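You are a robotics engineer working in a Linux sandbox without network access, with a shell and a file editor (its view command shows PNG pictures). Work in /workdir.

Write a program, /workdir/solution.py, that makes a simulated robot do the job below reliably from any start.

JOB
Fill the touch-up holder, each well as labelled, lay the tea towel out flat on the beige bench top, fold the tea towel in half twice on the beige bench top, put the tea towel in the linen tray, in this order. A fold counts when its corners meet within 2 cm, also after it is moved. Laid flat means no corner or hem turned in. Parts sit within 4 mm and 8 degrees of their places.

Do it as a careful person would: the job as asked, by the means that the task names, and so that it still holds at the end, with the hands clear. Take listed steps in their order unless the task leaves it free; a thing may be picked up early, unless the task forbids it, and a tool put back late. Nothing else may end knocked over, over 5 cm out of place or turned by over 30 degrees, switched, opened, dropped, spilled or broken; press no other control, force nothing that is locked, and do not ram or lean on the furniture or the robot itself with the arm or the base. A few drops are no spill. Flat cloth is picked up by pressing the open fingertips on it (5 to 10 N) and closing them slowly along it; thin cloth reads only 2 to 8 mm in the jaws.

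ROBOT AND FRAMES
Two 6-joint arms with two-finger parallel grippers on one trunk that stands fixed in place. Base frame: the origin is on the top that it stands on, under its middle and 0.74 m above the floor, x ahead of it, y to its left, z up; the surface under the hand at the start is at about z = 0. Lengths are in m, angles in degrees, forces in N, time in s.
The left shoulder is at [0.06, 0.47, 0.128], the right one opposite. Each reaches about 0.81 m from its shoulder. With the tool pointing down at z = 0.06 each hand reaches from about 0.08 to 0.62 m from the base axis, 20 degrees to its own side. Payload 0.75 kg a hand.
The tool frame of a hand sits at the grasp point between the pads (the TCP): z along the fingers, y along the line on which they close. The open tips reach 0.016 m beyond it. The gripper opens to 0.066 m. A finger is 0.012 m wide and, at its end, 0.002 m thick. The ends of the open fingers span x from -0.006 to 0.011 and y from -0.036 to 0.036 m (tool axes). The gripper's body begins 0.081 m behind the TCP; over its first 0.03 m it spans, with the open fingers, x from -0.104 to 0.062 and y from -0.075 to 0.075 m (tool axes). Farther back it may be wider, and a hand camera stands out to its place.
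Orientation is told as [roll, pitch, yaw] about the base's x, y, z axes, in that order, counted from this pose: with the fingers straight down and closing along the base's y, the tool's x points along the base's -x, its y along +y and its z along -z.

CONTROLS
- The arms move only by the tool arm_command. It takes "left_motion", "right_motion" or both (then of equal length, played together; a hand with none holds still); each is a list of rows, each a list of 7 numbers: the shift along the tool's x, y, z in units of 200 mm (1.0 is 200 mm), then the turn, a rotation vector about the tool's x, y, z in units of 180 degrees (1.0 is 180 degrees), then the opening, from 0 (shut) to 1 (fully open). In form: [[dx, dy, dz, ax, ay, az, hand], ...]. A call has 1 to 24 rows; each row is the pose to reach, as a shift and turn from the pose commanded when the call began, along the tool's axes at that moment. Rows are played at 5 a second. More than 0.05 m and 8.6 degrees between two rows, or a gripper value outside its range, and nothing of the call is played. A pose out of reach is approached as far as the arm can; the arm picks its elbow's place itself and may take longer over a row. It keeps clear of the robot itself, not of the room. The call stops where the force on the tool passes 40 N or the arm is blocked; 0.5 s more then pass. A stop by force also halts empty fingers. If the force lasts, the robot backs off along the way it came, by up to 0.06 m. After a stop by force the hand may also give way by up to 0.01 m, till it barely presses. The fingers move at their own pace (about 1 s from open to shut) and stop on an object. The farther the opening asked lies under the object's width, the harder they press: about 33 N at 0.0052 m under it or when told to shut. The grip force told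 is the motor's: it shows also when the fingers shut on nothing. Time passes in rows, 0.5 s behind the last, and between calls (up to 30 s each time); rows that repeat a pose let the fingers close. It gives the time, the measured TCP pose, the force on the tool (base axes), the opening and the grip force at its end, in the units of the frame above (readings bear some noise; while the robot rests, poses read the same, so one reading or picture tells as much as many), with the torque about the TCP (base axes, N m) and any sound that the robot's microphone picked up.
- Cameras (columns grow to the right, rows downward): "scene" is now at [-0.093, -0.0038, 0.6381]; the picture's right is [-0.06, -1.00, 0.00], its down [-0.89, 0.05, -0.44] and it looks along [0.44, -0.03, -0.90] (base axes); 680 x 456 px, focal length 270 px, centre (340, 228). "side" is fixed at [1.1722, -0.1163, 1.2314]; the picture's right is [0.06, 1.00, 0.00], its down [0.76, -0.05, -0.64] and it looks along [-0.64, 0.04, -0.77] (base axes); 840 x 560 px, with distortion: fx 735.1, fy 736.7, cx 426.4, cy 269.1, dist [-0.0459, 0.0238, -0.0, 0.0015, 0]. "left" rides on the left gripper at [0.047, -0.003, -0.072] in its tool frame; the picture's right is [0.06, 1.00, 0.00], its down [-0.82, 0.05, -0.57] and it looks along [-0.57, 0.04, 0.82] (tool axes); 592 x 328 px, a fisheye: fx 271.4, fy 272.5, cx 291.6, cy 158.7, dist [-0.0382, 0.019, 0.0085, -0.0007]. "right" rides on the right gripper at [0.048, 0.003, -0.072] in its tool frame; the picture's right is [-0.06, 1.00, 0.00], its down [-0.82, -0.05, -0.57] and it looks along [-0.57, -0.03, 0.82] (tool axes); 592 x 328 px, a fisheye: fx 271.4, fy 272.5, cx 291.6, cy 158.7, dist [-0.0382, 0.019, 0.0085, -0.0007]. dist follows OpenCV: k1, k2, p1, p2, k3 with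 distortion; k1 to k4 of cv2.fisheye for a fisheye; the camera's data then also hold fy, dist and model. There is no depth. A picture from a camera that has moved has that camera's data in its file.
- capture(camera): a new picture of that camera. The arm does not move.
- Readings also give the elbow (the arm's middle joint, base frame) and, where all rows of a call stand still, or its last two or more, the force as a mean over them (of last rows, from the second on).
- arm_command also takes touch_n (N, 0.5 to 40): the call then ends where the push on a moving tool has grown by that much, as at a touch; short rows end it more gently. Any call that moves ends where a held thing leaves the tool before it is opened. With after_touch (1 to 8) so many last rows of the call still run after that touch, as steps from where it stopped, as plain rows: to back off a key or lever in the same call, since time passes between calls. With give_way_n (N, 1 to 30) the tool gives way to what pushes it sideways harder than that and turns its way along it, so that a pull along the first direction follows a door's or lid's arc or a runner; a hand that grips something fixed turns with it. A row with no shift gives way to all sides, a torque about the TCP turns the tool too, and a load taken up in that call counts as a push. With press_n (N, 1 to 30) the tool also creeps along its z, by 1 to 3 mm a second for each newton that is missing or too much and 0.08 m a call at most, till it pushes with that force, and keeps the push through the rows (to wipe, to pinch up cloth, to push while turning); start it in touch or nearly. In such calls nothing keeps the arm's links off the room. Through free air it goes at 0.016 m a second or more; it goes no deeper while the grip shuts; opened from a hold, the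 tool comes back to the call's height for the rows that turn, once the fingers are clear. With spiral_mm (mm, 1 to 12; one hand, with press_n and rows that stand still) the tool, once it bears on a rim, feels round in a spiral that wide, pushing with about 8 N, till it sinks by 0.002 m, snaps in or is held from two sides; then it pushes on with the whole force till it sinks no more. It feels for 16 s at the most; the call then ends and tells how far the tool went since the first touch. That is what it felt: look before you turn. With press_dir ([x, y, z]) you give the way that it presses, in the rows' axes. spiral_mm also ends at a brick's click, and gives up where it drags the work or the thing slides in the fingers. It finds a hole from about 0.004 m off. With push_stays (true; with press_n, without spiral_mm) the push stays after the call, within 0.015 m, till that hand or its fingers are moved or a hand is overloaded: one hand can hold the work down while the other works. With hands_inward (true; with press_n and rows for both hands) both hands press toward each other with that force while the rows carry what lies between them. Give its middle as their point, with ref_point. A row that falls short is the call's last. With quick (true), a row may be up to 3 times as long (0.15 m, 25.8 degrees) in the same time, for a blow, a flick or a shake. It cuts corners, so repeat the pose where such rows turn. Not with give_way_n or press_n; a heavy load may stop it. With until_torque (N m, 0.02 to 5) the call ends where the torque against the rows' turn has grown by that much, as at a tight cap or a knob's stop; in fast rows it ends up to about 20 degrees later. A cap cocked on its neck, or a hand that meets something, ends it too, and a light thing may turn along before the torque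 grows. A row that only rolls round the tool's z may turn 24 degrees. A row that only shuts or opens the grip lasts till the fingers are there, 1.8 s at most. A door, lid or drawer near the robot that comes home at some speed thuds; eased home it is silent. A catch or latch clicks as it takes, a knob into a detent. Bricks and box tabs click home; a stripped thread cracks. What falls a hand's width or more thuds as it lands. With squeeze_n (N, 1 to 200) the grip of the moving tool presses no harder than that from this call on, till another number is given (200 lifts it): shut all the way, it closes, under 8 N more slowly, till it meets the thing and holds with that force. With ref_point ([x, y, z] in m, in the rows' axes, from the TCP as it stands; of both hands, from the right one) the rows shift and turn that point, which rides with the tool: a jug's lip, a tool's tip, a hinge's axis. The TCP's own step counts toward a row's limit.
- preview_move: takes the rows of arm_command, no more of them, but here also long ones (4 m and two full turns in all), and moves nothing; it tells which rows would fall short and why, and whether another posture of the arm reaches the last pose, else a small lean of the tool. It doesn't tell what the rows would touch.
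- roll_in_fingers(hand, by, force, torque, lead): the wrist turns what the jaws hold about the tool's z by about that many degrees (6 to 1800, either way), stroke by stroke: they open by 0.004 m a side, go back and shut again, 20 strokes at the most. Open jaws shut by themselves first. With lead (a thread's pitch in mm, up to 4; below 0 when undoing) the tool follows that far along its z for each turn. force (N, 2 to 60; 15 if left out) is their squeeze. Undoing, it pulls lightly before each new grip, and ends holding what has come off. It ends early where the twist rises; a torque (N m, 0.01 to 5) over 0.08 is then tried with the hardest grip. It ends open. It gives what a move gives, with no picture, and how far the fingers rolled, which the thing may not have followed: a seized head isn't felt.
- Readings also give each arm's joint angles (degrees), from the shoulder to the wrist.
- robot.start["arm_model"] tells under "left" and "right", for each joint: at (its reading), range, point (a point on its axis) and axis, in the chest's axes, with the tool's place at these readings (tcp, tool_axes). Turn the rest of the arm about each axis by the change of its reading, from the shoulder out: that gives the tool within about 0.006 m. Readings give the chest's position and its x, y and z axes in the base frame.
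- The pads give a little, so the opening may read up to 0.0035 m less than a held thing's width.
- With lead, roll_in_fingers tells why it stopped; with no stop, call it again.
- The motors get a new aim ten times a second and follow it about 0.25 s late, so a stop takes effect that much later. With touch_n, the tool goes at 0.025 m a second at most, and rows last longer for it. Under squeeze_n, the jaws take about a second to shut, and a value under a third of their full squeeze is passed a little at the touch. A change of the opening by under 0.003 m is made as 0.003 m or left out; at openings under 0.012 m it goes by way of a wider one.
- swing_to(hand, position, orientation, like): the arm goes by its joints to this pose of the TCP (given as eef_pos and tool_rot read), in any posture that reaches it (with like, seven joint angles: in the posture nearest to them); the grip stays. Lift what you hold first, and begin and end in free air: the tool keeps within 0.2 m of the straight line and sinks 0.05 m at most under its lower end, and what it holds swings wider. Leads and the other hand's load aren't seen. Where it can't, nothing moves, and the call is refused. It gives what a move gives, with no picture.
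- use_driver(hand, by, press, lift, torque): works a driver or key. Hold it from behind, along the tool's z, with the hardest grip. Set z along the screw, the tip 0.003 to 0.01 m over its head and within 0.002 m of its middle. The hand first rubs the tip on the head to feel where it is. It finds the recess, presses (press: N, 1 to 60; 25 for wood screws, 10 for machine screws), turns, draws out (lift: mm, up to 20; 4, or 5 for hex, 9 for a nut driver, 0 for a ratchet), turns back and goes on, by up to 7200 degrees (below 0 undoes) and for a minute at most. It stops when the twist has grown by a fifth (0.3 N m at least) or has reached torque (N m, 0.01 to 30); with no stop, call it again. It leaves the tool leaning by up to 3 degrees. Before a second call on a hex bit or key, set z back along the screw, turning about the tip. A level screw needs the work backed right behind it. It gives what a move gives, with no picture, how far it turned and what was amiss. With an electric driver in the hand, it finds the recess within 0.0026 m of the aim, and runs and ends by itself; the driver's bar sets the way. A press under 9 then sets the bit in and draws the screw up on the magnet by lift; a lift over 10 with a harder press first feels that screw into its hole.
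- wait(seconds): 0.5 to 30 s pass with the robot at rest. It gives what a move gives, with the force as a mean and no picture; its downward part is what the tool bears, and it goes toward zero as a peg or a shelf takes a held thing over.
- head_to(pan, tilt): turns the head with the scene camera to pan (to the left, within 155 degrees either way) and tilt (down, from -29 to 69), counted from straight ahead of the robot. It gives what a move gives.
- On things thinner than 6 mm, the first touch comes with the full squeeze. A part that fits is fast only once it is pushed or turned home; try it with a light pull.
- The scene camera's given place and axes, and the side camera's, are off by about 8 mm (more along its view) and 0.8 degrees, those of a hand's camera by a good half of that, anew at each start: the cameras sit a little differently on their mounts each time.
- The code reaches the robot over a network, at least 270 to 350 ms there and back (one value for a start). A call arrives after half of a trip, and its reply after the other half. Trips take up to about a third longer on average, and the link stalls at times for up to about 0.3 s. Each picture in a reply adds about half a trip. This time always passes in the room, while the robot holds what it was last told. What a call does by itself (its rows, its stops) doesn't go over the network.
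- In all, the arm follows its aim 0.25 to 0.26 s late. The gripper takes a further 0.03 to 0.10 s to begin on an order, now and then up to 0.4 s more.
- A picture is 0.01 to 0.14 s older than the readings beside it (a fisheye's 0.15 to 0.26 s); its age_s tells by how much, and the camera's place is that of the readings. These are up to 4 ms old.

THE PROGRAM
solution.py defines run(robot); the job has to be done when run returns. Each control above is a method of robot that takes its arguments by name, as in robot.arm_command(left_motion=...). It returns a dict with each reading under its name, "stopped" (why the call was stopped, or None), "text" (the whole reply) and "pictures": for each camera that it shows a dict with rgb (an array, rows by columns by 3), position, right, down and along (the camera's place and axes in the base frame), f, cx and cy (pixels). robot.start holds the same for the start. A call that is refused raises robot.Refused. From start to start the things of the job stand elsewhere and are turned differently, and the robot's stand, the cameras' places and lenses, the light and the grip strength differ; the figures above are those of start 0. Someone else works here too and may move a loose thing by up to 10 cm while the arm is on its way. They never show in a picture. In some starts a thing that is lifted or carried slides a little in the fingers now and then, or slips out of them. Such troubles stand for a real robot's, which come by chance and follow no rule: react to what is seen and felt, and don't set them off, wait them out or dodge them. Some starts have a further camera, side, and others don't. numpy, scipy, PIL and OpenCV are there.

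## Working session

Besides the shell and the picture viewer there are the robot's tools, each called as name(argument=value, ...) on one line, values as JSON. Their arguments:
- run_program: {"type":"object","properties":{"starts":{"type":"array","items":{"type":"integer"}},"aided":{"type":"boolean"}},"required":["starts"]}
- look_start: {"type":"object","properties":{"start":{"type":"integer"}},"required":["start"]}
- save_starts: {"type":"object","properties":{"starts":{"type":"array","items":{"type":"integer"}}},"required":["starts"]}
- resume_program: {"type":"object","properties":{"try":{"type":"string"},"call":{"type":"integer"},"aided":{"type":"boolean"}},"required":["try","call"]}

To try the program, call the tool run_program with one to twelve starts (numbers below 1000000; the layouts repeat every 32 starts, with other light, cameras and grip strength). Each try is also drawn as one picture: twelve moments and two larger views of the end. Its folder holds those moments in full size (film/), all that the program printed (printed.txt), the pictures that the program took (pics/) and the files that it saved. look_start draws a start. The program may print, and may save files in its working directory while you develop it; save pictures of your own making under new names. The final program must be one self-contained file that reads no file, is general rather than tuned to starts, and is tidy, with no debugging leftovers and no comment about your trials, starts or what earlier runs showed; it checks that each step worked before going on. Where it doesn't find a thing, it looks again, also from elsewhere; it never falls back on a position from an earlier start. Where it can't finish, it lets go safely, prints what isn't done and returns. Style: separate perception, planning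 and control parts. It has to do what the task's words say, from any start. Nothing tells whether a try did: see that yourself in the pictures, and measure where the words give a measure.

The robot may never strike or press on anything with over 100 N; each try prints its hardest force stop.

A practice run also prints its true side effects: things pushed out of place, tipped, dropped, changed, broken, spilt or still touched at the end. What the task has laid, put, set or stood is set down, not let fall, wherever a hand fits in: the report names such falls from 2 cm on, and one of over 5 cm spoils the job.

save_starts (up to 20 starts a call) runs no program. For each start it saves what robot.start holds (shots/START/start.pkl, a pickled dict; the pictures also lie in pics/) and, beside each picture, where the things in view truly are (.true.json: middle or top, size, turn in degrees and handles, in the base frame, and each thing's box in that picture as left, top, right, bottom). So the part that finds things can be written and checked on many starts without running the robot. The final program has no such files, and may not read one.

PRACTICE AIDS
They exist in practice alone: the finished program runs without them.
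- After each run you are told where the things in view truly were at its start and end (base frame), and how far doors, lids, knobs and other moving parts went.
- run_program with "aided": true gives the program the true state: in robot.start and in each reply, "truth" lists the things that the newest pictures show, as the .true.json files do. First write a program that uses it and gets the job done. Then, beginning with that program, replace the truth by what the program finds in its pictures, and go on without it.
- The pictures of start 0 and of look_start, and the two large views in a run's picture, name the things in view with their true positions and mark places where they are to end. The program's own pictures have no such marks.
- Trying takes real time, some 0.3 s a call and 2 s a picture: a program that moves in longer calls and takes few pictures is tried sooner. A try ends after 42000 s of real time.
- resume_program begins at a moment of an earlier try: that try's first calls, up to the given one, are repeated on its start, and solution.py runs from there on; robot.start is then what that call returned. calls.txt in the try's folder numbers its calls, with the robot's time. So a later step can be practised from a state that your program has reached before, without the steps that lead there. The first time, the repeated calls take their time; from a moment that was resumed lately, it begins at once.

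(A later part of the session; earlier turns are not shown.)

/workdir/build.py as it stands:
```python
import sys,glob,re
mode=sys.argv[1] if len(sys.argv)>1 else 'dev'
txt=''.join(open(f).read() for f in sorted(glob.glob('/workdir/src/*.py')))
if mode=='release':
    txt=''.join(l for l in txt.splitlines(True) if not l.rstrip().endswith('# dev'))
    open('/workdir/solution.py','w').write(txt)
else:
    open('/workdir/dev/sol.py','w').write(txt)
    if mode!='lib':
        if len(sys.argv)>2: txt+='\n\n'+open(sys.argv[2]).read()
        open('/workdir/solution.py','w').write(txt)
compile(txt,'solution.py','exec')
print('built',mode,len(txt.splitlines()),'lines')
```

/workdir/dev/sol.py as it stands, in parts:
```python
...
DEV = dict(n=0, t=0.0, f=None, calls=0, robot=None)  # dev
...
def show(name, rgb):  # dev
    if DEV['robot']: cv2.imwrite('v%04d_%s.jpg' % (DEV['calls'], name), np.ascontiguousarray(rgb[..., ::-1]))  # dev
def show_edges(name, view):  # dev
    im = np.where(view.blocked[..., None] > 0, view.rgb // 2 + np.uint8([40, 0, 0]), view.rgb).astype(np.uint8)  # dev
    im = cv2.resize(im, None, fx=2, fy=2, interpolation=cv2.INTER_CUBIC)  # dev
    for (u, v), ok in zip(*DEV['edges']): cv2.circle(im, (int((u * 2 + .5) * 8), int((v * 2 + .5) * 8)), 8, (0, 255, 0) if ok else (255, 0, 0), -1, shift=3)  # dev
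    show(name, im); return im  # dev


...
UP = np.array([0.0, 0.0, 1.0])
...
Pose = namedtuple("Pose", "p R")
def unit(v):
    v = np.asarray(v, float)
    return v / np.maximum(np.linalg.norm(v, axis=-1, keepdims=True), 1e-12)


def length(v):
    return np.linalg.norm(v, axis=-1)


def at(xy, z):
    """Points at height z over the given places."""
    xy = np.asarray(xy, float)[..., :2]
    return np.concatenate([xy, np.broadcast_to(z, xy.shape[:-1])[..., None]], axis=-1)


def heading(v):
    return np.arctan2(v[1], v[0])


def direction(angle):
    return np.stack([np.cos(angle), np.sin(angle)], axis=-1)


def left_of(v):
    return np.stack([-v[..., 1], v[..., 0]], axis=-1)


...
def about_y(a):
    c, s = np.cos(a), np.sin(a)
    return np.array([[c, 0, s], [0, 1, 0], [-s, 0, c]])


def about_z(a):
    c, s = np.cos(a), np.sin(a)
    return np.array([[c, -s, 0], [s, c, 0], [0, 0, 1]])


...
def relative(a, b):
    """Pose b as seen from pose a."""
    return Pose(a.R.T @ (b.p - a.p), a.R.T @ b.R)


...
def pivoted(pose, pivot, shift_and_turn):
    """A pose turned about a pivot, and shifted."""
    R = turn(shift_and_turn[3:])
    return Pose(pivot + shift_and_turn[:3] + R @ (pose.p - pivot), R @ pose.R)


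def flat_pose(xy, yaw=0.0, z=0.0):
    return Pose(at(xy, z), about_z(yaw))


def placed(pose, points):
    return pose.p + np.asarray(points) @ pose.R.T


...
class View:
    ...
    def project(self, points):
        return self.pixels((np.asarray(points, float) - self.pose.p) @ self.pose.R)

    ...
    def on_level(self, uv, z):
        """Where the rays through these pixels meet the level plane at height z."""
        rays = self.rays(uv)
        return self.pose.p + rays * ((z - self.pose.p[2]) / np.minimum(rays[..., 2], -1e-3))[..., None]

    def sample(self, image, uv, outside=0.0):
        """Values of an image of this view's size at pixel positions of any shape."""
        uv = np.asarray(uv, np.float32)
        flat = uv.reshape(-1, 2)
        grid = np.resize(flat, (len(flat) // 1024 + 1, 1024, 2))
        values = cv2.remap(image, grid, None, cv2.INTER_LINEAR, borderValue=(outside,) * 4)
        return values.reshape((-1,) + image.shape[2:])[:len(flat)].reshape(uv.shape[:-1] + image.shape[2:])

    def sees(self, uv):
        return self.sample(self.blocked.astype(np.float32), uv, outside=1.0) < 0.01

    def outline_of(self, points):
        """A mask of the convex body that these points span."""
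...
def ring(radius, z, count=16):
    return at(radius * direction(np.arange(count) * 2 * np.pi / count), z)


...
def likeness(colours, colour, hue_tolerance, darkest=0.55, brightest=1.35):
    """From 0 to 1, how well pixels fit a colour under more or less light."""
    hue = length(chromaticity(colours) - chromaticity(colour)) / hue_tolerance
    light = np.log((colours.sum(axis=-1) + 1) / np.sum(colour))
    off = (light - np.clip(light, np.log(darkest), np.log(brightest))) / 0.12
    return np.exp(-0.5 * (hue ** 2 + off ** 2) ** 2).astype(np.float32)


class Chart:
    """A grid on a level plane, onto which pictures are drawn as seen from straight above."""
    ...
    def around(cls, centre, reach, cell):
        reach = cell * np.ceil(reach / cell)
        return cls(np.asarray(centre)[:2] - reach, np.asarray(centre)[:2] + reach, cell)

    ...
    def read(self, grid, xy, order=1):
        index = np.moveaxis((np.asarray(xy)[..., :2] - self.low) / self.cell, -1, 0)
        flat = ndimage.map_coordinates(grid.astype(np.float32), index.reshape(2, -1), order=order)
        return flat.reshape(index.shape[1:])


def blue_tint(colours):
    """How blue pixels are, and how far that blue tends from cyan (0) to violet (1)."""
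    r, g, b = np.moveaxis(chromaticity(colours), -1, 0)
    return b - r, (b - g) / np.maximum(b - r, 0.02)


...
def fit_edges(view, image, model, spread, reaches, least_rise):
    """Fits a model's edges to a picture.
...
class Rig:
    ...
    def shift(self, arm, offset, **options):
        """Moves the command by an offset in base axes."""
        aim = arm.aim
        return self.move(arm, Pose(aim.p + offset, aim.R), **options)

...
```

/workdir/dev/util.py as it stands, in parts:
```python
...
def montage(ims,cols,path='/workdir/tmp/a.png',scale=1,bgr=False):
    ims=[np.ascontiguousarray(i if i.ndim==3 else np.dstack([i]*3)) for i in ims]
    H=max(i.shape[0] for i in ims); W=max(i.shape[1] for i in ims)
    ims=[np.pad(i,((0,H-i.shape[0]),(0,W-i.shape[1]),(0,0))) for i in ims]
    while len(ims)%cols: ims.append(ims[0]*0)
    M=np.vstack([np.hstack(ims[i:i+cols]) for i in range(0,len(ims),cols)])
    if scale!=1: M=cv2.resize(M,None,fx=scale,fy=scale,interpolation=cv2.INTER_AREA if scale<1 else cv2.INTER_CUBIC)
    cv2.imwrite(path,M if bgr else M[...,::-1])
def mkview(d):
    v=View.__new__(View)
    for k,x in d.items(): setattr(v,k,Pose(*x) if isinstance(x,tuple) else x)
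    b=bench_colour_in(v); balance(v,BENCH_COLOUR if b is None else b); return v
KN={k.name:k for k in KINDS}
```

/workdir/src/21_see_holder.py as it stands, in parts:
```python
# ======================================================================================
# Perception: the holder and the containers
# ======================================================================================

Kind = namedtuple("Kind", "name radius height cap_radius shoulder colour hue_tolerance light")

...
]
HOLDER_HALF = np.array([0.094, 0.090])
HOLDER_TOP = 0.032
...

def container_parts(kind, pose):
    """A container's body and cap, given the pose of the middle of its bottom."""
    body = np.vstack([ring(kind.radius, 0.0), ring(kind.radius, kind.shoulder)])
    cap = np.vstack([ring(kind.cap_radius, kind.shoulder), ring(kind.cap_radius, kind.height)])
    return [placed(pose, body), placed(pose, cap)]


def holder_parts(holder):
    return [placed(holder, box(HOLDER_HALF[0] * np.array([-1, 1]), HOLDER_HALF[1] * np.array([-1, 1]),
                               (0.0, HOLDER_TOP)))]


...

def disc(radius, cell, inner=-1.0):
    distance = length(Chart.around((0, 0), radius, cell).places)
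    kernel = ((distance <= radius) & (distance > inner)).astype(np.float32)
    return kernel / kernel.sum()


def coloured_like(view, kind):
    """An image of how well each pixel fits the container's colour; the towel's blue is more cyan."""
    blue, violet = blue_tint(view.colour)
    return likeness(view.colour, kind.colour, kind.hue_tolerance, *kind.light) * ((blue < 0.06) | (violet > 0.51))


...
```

View /workdir/tmp/a.png

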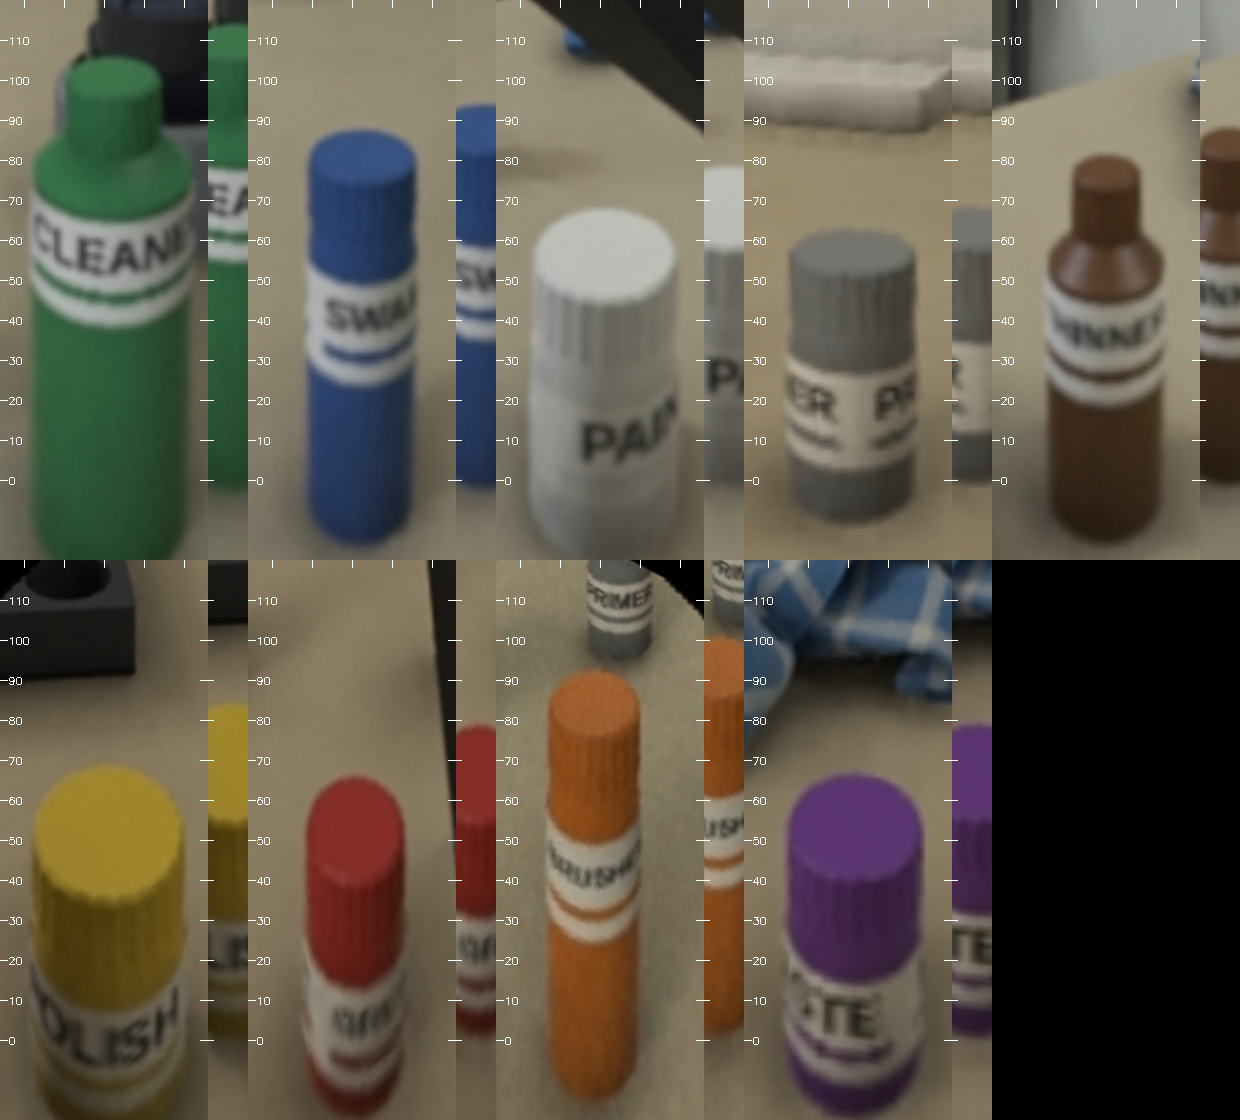

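```bash
cd /workdir && python3 - <<'E'
p='src/21_see_holder.py'; s=open(p).read()
a=s.index('Kind = namedtuple'); b=s.index('HOLDER_HALF =')
s=s[:a]+'''Kind = namedtuple("Kind", "name radius height bottle colour hue_tolerance light")

# In the order of the holder's wells, row by row; each well's label has its container's colour.
KINDS = [
    Kind("cleaner bottle", 0.0200, 0.105, True, (70, 138, 76), 0.075, (0.35, 1.4)),
    Kind("swab tube", 0.0135, 0.085, False, (70, 98, 142), 0.085, (0.40, 1.4)),
    Kind("cavity paint pot", 0.0180, 0.060, False, (220, 210, 180), 0.024, (0.50, 1.3)),
    Kind("primer pot", 0.0160, 0.060, False, (138, 134, 121), 0.028, (0.45, 1.2)),
    Kind("thinner bottle", 0.0145, 0.080, True, (112, 72, 46), 0.050, (0.35, 1.3)),
    Kind("polish jar", 0.0190, 0.055, False, (212, 170, 54), 0.070, (0.35, 1.3)),
    Kind("grease pot", 0.0125, 0.055, False, (172, 62, 50), 0.075, (0.35, 1.3)),
    Kind("brush tube", 0.0115, 0.085, False, (208, 114, 48), 0.065, (0.45, 1.3)),
    Kind("sanding paste pot", 0.0170, 0.056, False, (122, 70, 140), 0.090, (0.35, 1.3)),
]
'''+s[b:]
a=s.index('def container_parts'); b=s.index('def holder_parts')
s=s[:a]+s[b:]
a=s.index('def disc(')
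s=s[:a].rstrip()+'\n'
s=s.replace("Perception: the holder and the containers","Perception: the holder")
open(p,'w').write(s)
E
cat > src/22_see_containers.py <<'E'


# ======================================================================================
# Perception: the containers; a container's pose is that of the middle of its bottom
# ======================================================================================

BAND = 1


def profile(kind):
    """Radius and height of the circles between a container's sections; section BAND is its white band."""
    cap = kind.radius * (0.58 if kind.bottle else 1.0)
    return [(kind.radius - 0.0004, 0.0), (kind.radius, kind.height - 0.0485), (kind.radius, kind.height - 0.025),
            (kind.radius - 0.0003, kind.height - 0.024), (cap, kind.height - 0.016), (cap, kind.height)]


def container_parts(kind, pose):
    rings = [placed(pose, ring(radius, z, 24)) for radius, z in profile(kind)]
    return [np.vstack(pair) for pair in zip(rings, rings[1:])]


def middle_of(kind, pose):
    return placed(pose, 0.5 * kind.height * UP)


def lying_pose(kind, middle, toward):
    """A container on its side, its cap pointing along the heading toward."""
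    R = about_z(toward) @ about_y(np.pi / 2)
    return Pose(at(middle, kind.radius) - 0.5 * kind.height * R[:, 2], R)


def is_white(kind):
    return min(kind.colour) > 160


def coloured_like(view, kind):
    """An image of how well each pixel fits the container's colour; the towel's blue is more cyan."""
    blue, violet = blue_tint(view.colour)
    return likeness(view.colour, kind.colour, kind.hue_tolerance, *kind.light) * ((blue < 0.06) | (violet > 0.51))


def coloured_area(view, kind, pose):
    """A mask of where the container's own colour would show."""
    parts = container_parts(kind, pose)
    eye = relative(pose, view.pose).p[2]
    heights = np.array([z for _, z in profile(kind)])
    mask = np.zeros(view.blocked.shape, np.float32)
    for i in np.argsort(-np.maximum(heights[:-1] - eye, eye - heights[1:])):
        mask[view.outline_of(parts[i]) > 0] = i != BAND or is_white(kind)
    return mask


def edge_pixels(view, points, onward):
    """Pixel positions of edge points, and the normals to the left of the edges' way."""
    uv = view.project(points)
    return uv, left_of(unit(view.project(onward) - uv))


def container_edges(view, kind, pose):
    """Points, in its own frame, round the container's coloured area, and for each a point further on."""
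    eye = relative(pose, view.pose).p
    circles = profile(kind)
    points, onward = [], []
    for radius, z in circles[:3] + circles[3:4] * kind.bottle + circles[-1:]:
        points.append(ring(radius, z, 40))
        onward.append(points[-1] @ about_z(0.02))
    for (r0, z0), (r1, z1) in zip(circles, circles[1:]):
        if abs(r0 - r1) < 0.001 < z1 - z0 and length(eye[:2]) > 1.2 * r0:
            for side in (-1, 1):
                out = direction(heading(eye) + side * np.arccos(r0 / length(eye[:2])))
                z = np.arange(z0 + 0.002, z1 - 0.001, 0.003)
                points.append(at(np.tile(min(r0, r1) * out, (len(z), 1)), z))
                onward.append(points[-1] + 0.0005 * UP)
    points, onward = np.vstack(points), np.vstack(onward)
    uv, normals = edge_pixels(view, placed(pose, points), placed(pose, onward))
    mask = coloured_area(view, kind, pose)
    drop = view.sample(mask, uv - 1.5 * normals) - view.sample(mask, uv + 1.5 * normals)
    keep = np.abs(drop) > 0.7
    return points[keep], (points + np.sign(drop)[:, None] * (onward - points))[keep]


def outline_scores(view, fit, kind, pose, turns, shifts, pivot):
    """How well the colour image fit bears out the container at each turn about a pivot and each shift."""
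    points, onward = container_edges(view, kind, pose)
    if len(points) < 12:
        return np.zeros((len(turns), len(shifts)))
    reach = max(1.6, 0.002 * view.focal[0] / length(middle_of(kind, pose) - view.pose.p))
    smooth = cv2.GaussianBlur(fit, (0, 0), 0.3 * reach)
    scores = []
    for vector in turns:
        turned = pivoted(pose, pivot, np.append(np.zeros(3), vector))
        _, normals = edge_pixels(view, placed(turned, points), placed(turned, onward))
        uv = view.project(placed(turned, points) + shifts[:, None])
        inside, outside = uv - reach * normals, uv + reach * normals
        seen = view.sees(inside)
        contrast = view.sample(smooth, inside) * (1.25 - view.sample(smooth, outside)) / 1.25
        scores.append((contrast * seen).sum(axis=1) / (0.7 * seen.sum(axis=1) + 0.3 * len(points)))
    return np.array(scores)


def search_near(view, fit, kind, pose, reach, step):
    """The best place for the container within reach along the bench, and its score."""
    shifts = at(Chart.around((0, 0), reach, step).places.reshape(-1, 2), 0.0)
    scores = outline_scores(view, fit, kind, pose, np.zeros((1, 3)), shifts, pose.p)[0]
    return Pose(pose.p + shifts[scores.argmax()], pose.R), scores.max()


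def fit_container(view, kind, pose, axes, pivot, spread):
    """The pose that lines the container's outline up with the picture, and the share of it that fits.

    spread says how far the pose may be off: three shifts along the given axes, three turns about them.
    """
    points, onward = container_edges(view, kind, pose)
    if len(points) < 12:
        return pose, 0.0

    def moved(x):
        return pivoted(pose, pivot, np.append(axes @ x[:3], axes @ x[3:]))

    def edges(x):
        return edge_pixels(view, placed(moved(x), points), placed(moved(x), onward))

    x, fits = fit_edges(view, np.sqrt(view.colour), edges, spread, (2.5, 1.5, 1.0, 1.0), 0.25)
    DEV['edges'] = (edges(x)[0], fits)  # dev
    return moved(x), fits.sum() / max(view.sees(edges(x)[0]).sum(), 0.4 * len(points))


def colour_seeds(view, fit, kind, free):
    """Pixels in the middle of the best patches of the container's colour over free parts of the bench."""
    rows, cols = np.mgrid[:fit.shape[0]:2, :fit.shape[1]:2]
    uv = np.stack([cols, rows], -1)
    spots = view.on_level(uv, 0.6 * kind.height)
    size = kind.radius * view.focal[0] / np.median(length(spots - view.pose.p)[free(spots)], axis=None)
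    fit = fit * (view.blocked == 0)
    patch = (cv2.GaussianBlur(fit, (0, 0), 0.6 * size) - cv2.GaussianBlur(fit, (0, 0), 2.0 * size))[rows, cols]
    patch *= free(spots)
    peaks = (patch == ndimage.maximum_filter(patch, int(size) + 1)) & (patch > 0.1)
    return uv[peaks][np.argsort(-patch[peaks])[:6]]


def find_container(view, kind, free):
    """The pose of a container that stands on the free part of the bench, and its score; or None and 0."""
    fit = coloured_like(view, kind)
    best = (None, 0.0)
    for seed in colour_seeds(view, fit, kind, free):
        for z in np.arange(kind.height - 0.008, 0.0, -0.03):
            pose, _ = search_near(view, fit, kind, flat_pose(view.on_level(seed, z)), 0.018, 0.003)
            pose, score = search_near(view, fit, kind, pose, 0.004, 0.001)
            if score > best[1] and free(pose.p):
                best = (pose, score)
    return best


def refine_standing(view, kind, pose):
    return fit_container(view, kind, pose, np.eye(3), pose.p, [0.003, 0.003, 0.0007, 0.003, 0.003, 1e-6])
E
python3 build.py lib && cd dev && cat > t14.py <<'E'
from util import *
np.set_printoptions(precision=1)
os_=[pickle.load(open(f,'rb')) for f in sorted(glob.glob('../runs/01[01]_start*/d*_out.pkl'))]
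ims=[]
for o in os_:
    th=o['truth']; holder=Pose(*o['holder'])
    def free(p):
        q=(p[...,:2]-holder.p[:2])@holder.R[:2,:2]
        return (np.abs(q)>HOLDER_HALF).any(-1)&(p[...,0]<0.6)&(p[...,0]>-0.08)&(p[...,1]<0.6)&(p[...,1]>-0.25)&(length(p[...,:2])>0.06)&(length(p[...,:2]-[0.06,0.47])>0.1)
    v=mkview(o['scene']); t=time.time(); out=[]
    for kind in KINDS:
        pose,sc=find_container(v,kind,free); p2,sh=refine_standing(v,kind,pose)
        out.append('%s %.2f %.2f %s'%(kind.name[:5],sc,sh,(p2.p[:2]-th[kind.name]['centre'][:2])*1000))
    print('scene %.1fs'%(time.time()-t),' | '.join(out)); out=[]
    for n,side,d in o['views']:
        v=mkview(d); kind=KN[n]; pose,sc=find_container(v,kind,free)
        if pose is None: out.append(n+' none'); continue
        p2,sh=refine_standing(v,kind,pose)
        out.append('%s %s %.2f %.2f %s'%(side[0],n[:5],sc,sh,(p2.p-at(th[n]['centre'],0))*1000))
        im=show_edges('x',v); c=(2*v.project(middle_of(kind,p2))).astype(int); im=np.pad(im,((120,120),(120,120),(0,0)))
        ims.append(im[c[1]:c[1]+240,c[0]+20:c[0]+220])
    print('   ',' | '.join(out))
montage(ims[:36],9)
E
python3 t14.py
```

```text
built lib 1087 lines
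scene 1.1s clean 0.67 0.92 [-6.7 -2.2] | swab  0.51 0.97 [-6.2 -1.8] | cavit 0.69 0.65 [-5.7 -2.4] | prime 0.59 0.87 [-4.5 -1.4] | thinn 0.78 0.97 [-3.7 -3. ] | polis 0.69 0.91 [-5.8 -0.8] | greas 0.48 0.93 [-3.1  1.4] | brush 0.79 0.98 [-6.5 -1.5] | sandi 0.77 0.93 [-3.3 -0.8]
    l clean 0.44 0.78 [-3.3  1.  -0.4] | l clean 0.64 0.85 [-1.5  1.1 -1.7] | l swab  0.47 0.64 [-2.8  0.7 -0.8] | l swab  0.55 0.79 [-2.4  1.2 -0.5] | l cavit 0.76 0.77 [-3.1  0.5 -0.8] | l prime 0.61 0.51 [-3.3 -2.1 -0.7] | l thinn 0.67 0.83 [-3.4 -0.6 -0.4] | l thinn 0.68 0.82 [-2.  -1.2 -0.7] | l sandi 0.76 0.72 [-3.  -1.4 -1. ]
scene 1.2s clean 0.60 0.92 [-0.3  1.1] | swab  0.53 0.97 [-1.   4.7] | cavit 0.75 0.76 [1.7 1. ] | prime 0.73 0.89 [-3.6  0.3] | thinn 0.77 0.97 [ 1.4 -2.4] | polis 0.70 0.92 [-0.6  2.5] | greas 0.67 0.96 [ 0.3 -0.3] | brush 0.75 0.96 [-2.6  2.4] | sandi 0.80 0.83 [-0.9 -3.9]
    l clean 0.57 0.77 [ 4.3 -0.3 -0.3] | l swab  0.44 0.88 [ 2.2 -0.3 -1.3] | l cavit 0.79 0.82 [2.6 0.4 0.3] | l prime 0.59 0.66 [ 3.8 -1.9 -0.5] | l thinn 0.74 0.81 [ 4.3 -0.2 -0.4] | l polis 0.87 0.72 [ 3.  -0.3 -0.4] | l greas 0.72 0.75 [ 4.3 -0.6 -0.7] | l brush 0.76 0.91 [ 3.3 -1.6 -1.1] | l sandi 0.73 0.84 [ 5.3 -0.6 -1. ] | r sandi 0.66 0.73 [ 1.2  0.1 -0.4] | r thinn 0.64 0.94 [ 1.8  1.1 -0.2]
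scene 1.2s clean 0.62 0.99 [-2.   1.8] | swab  0.54 0.95 [-6.   0.2] | cavit 0.73 0.64 [-5.5 -1.5] | prime 0.63 0.86 [-4.1 -3.5] | thinn 0.58 0.98 [-3.3  1.5] | polis 0.80 0.96 [-2.8 -0.5] | greas 0.79 0.99 [-3.3 -1.3] | brush 0.78 0.98 [-2.9  0.1] | sandi 0.82 0.91 [-2.7 -3.6]
    l clean 0.56 0.68 [-0.6 -1.2  0.1] | l swab  0.52 0.79 [-0.2 -0.7 -1.1] | l cavit 0.87 0.68 [ 0.4 -1.2 -1.1] | l prime 0.62 0.56 [-0.3 -0.2 -0.7] | l prime 0.49 0.77 [-0.9 -0.2 -0.7] | l thinn 0.68 0.83 [-0.3 -1.1 -0.2] | l polis 0.89 0.68 [-1.2  0.4 -0.6] | l greas 0.71 0.67 [-0.3 -0.6 -0.9] | l brush 0.74 0.83 [-0.5 -1.6 -1.1] | l sandi 0.70 0.53 [-1.1 -0.3 -1. ] | r prime 0.39 0.83 [-1.1 -0.5 -0.6] | r sandi 0.63 0.79 [-1.6 -0.7 -0.4]
```

View /workdir/tmp/a.png

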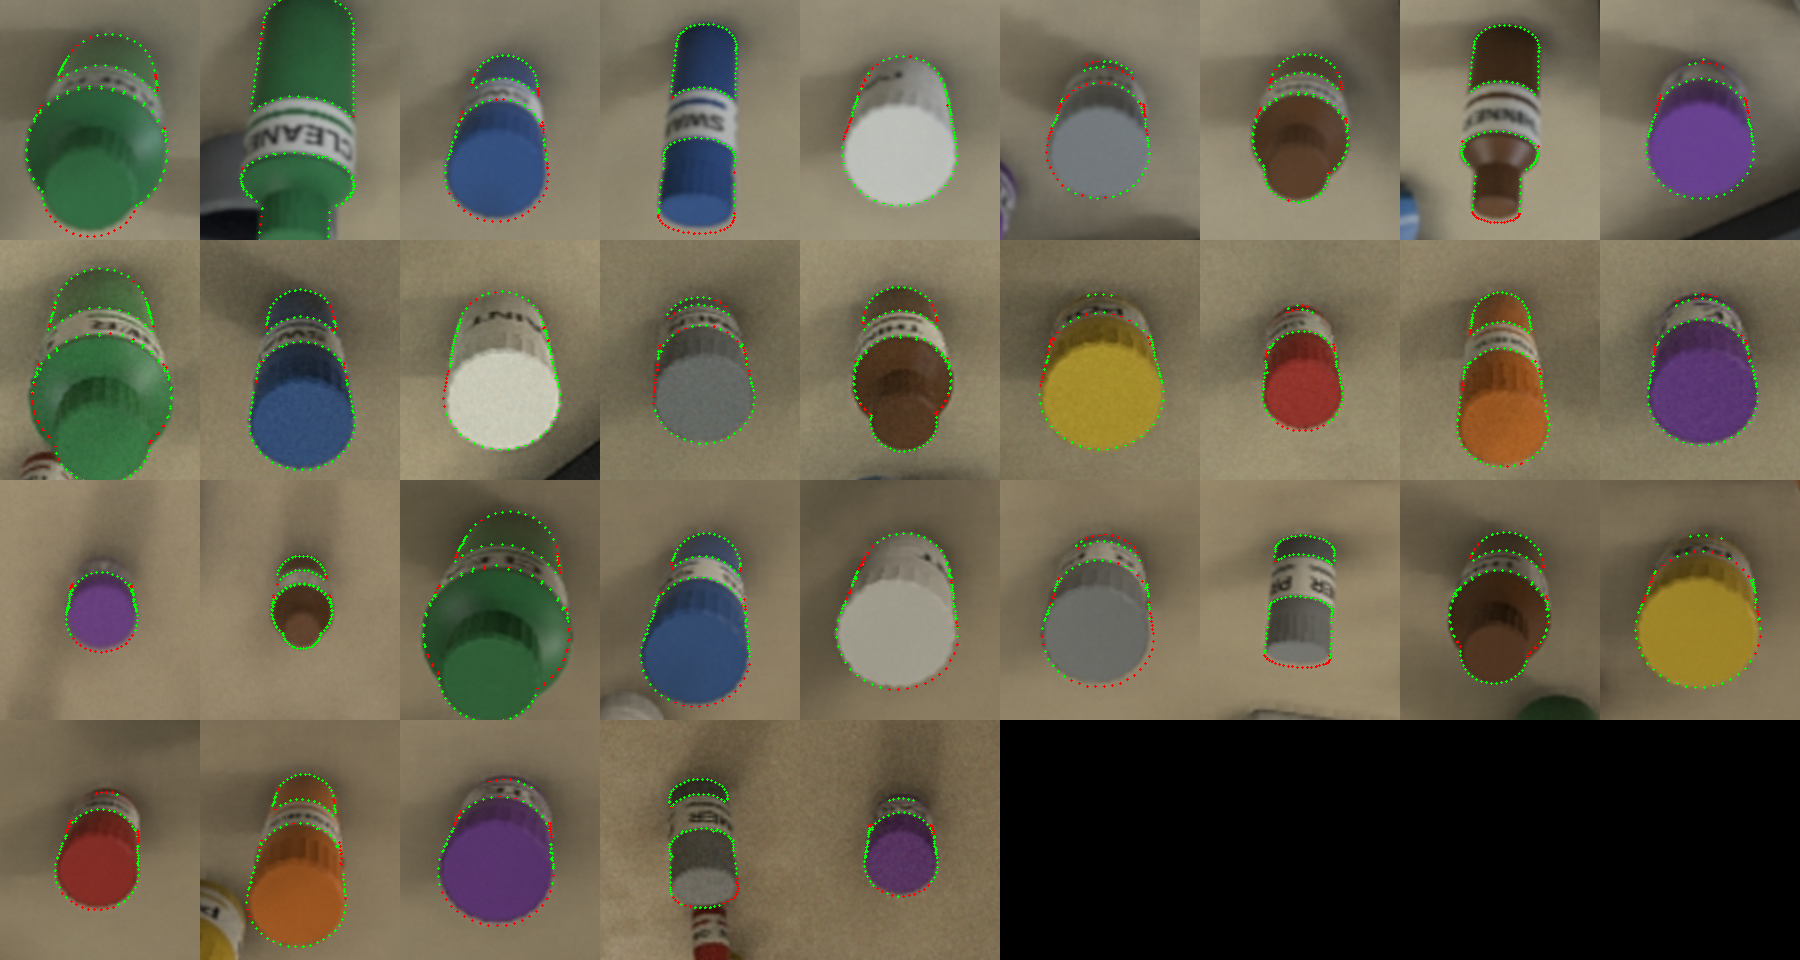

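```bash
cd /workdir/dev && cat > t15.py <<'E'
from util import *
import sol
sol.log=lambda *a:None
np.set_printoptions(precision=2)
os_=[pickle.load(open(f,'rb')) for f in sorted(glob.glob('../runs/01[01]_start*/d*_out.pkl'))]
res={}
for o in os_:
  th=o['truth']
  for n,side,d in o['views']:
    v=mkview(d)
    for kind in KINDS:
        pose=flat_pose(th[kind.name]['centre']); e=v.pose.p-middle_of(kind,pose)
        if length(e)>0.3 or e[2]/length(e)>0.85 or not v.sees(v.project(np.vstack(container_parts(kind,pose)))).all(): continue
        pose,sc=search_near(v,coloured_like(v,kind),kind,pose,0.008,0.001)
        if sc<0.4: continue
        P,O=container_edges(v,kind,pose); H=kind.height; z=P[:,2]
        top=np.isclose(z,H); lo=np.isclose(z,H-0.0485); hi=np.isclose(z,H-0.025); cap=z>H-0.016; body=z<H-0.049
        rad=unit(at(P,0))
        def edges(x):
            d=x[:3]+(top*x[3]+lo*x[4]+hi*x[5])[:,None]*UP+rad*((cap&~top)*x[6]+body*x[7]+top*x[8])[:,None]
            return edge_pixels(v,placed(pose,P+d),placed(pose,O+d))
        x,f=fit_edges(v,np.sqrt(v.colour),edges,[.003,.003,.001,.003,.002,.002,.001,.001,.001],(3.5,2.5,1.5,1),0.25)
        if f.mean()>0.75: res.setdefault(kind.name,[]).append(x*1000)
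print('z top lo hi capr bodyr topr')
for k,r in res.items(): print(k[:8],len(r),np.median(r,0)[2:],np.std(r,0)[2:])
E
python3 t15.py
```

```text
z top lo hi capr bodyr topr
cleaner  5 [ 0.81 -0.71  1.09  0.22  0.25 -0.4   0.01] [1.11 0.53 0.24 0.32 0.19 0.16 0.11]
swab tub 1 [-0.55 -2.4   0.67  0.19 -0.46 -0.34 -0.37] [0. 0. 0. 0. 0. 0. 0.]
cavity p 4 [ 0.17 -1.36 -0.31  0.53 -0.33  0.39 -0.54] [0.19 0.42 0.17 0.5  0.2  0.12 0.17]
sanding  2 [-0.38 -1.57 -0.19 -0.09 -0.25  0.09 -0.33] [0.05 0.66 0.43 0.08 0.09 0.15 0.03]
thinner  3 [ 0.26 -1.17  0.84  0.27  0.06 -0.17 -0.15] [0.35 0.39 0.44 0.44 0.06 0.04 0.16]
primer p 3 [-0.32 -2.07  0.94  0.23 -0.07  0.1  -0.05] [0.26 0.43 0.21 0.17 0.08 0.23 0.03]
grease p 2 [-0.24 -2.27 -0.08 -0.08 -0.16  0.07 -0.15] [0.08 0.18 0.06 0.07 0.06 0.02 0.05]
brush tu 3 [-0.09 -1.18  0.99  0.35 -0.12 -0.25 -0.08] [0.05 0.14 0.11 0.15 0.04 0.07 0.05]
polish j 1 [-0.31 -2.43  0.22 -0.14 -0.05  0.15 -0.15] [0. 0. 0. 0. 0. 0. 0.]
```

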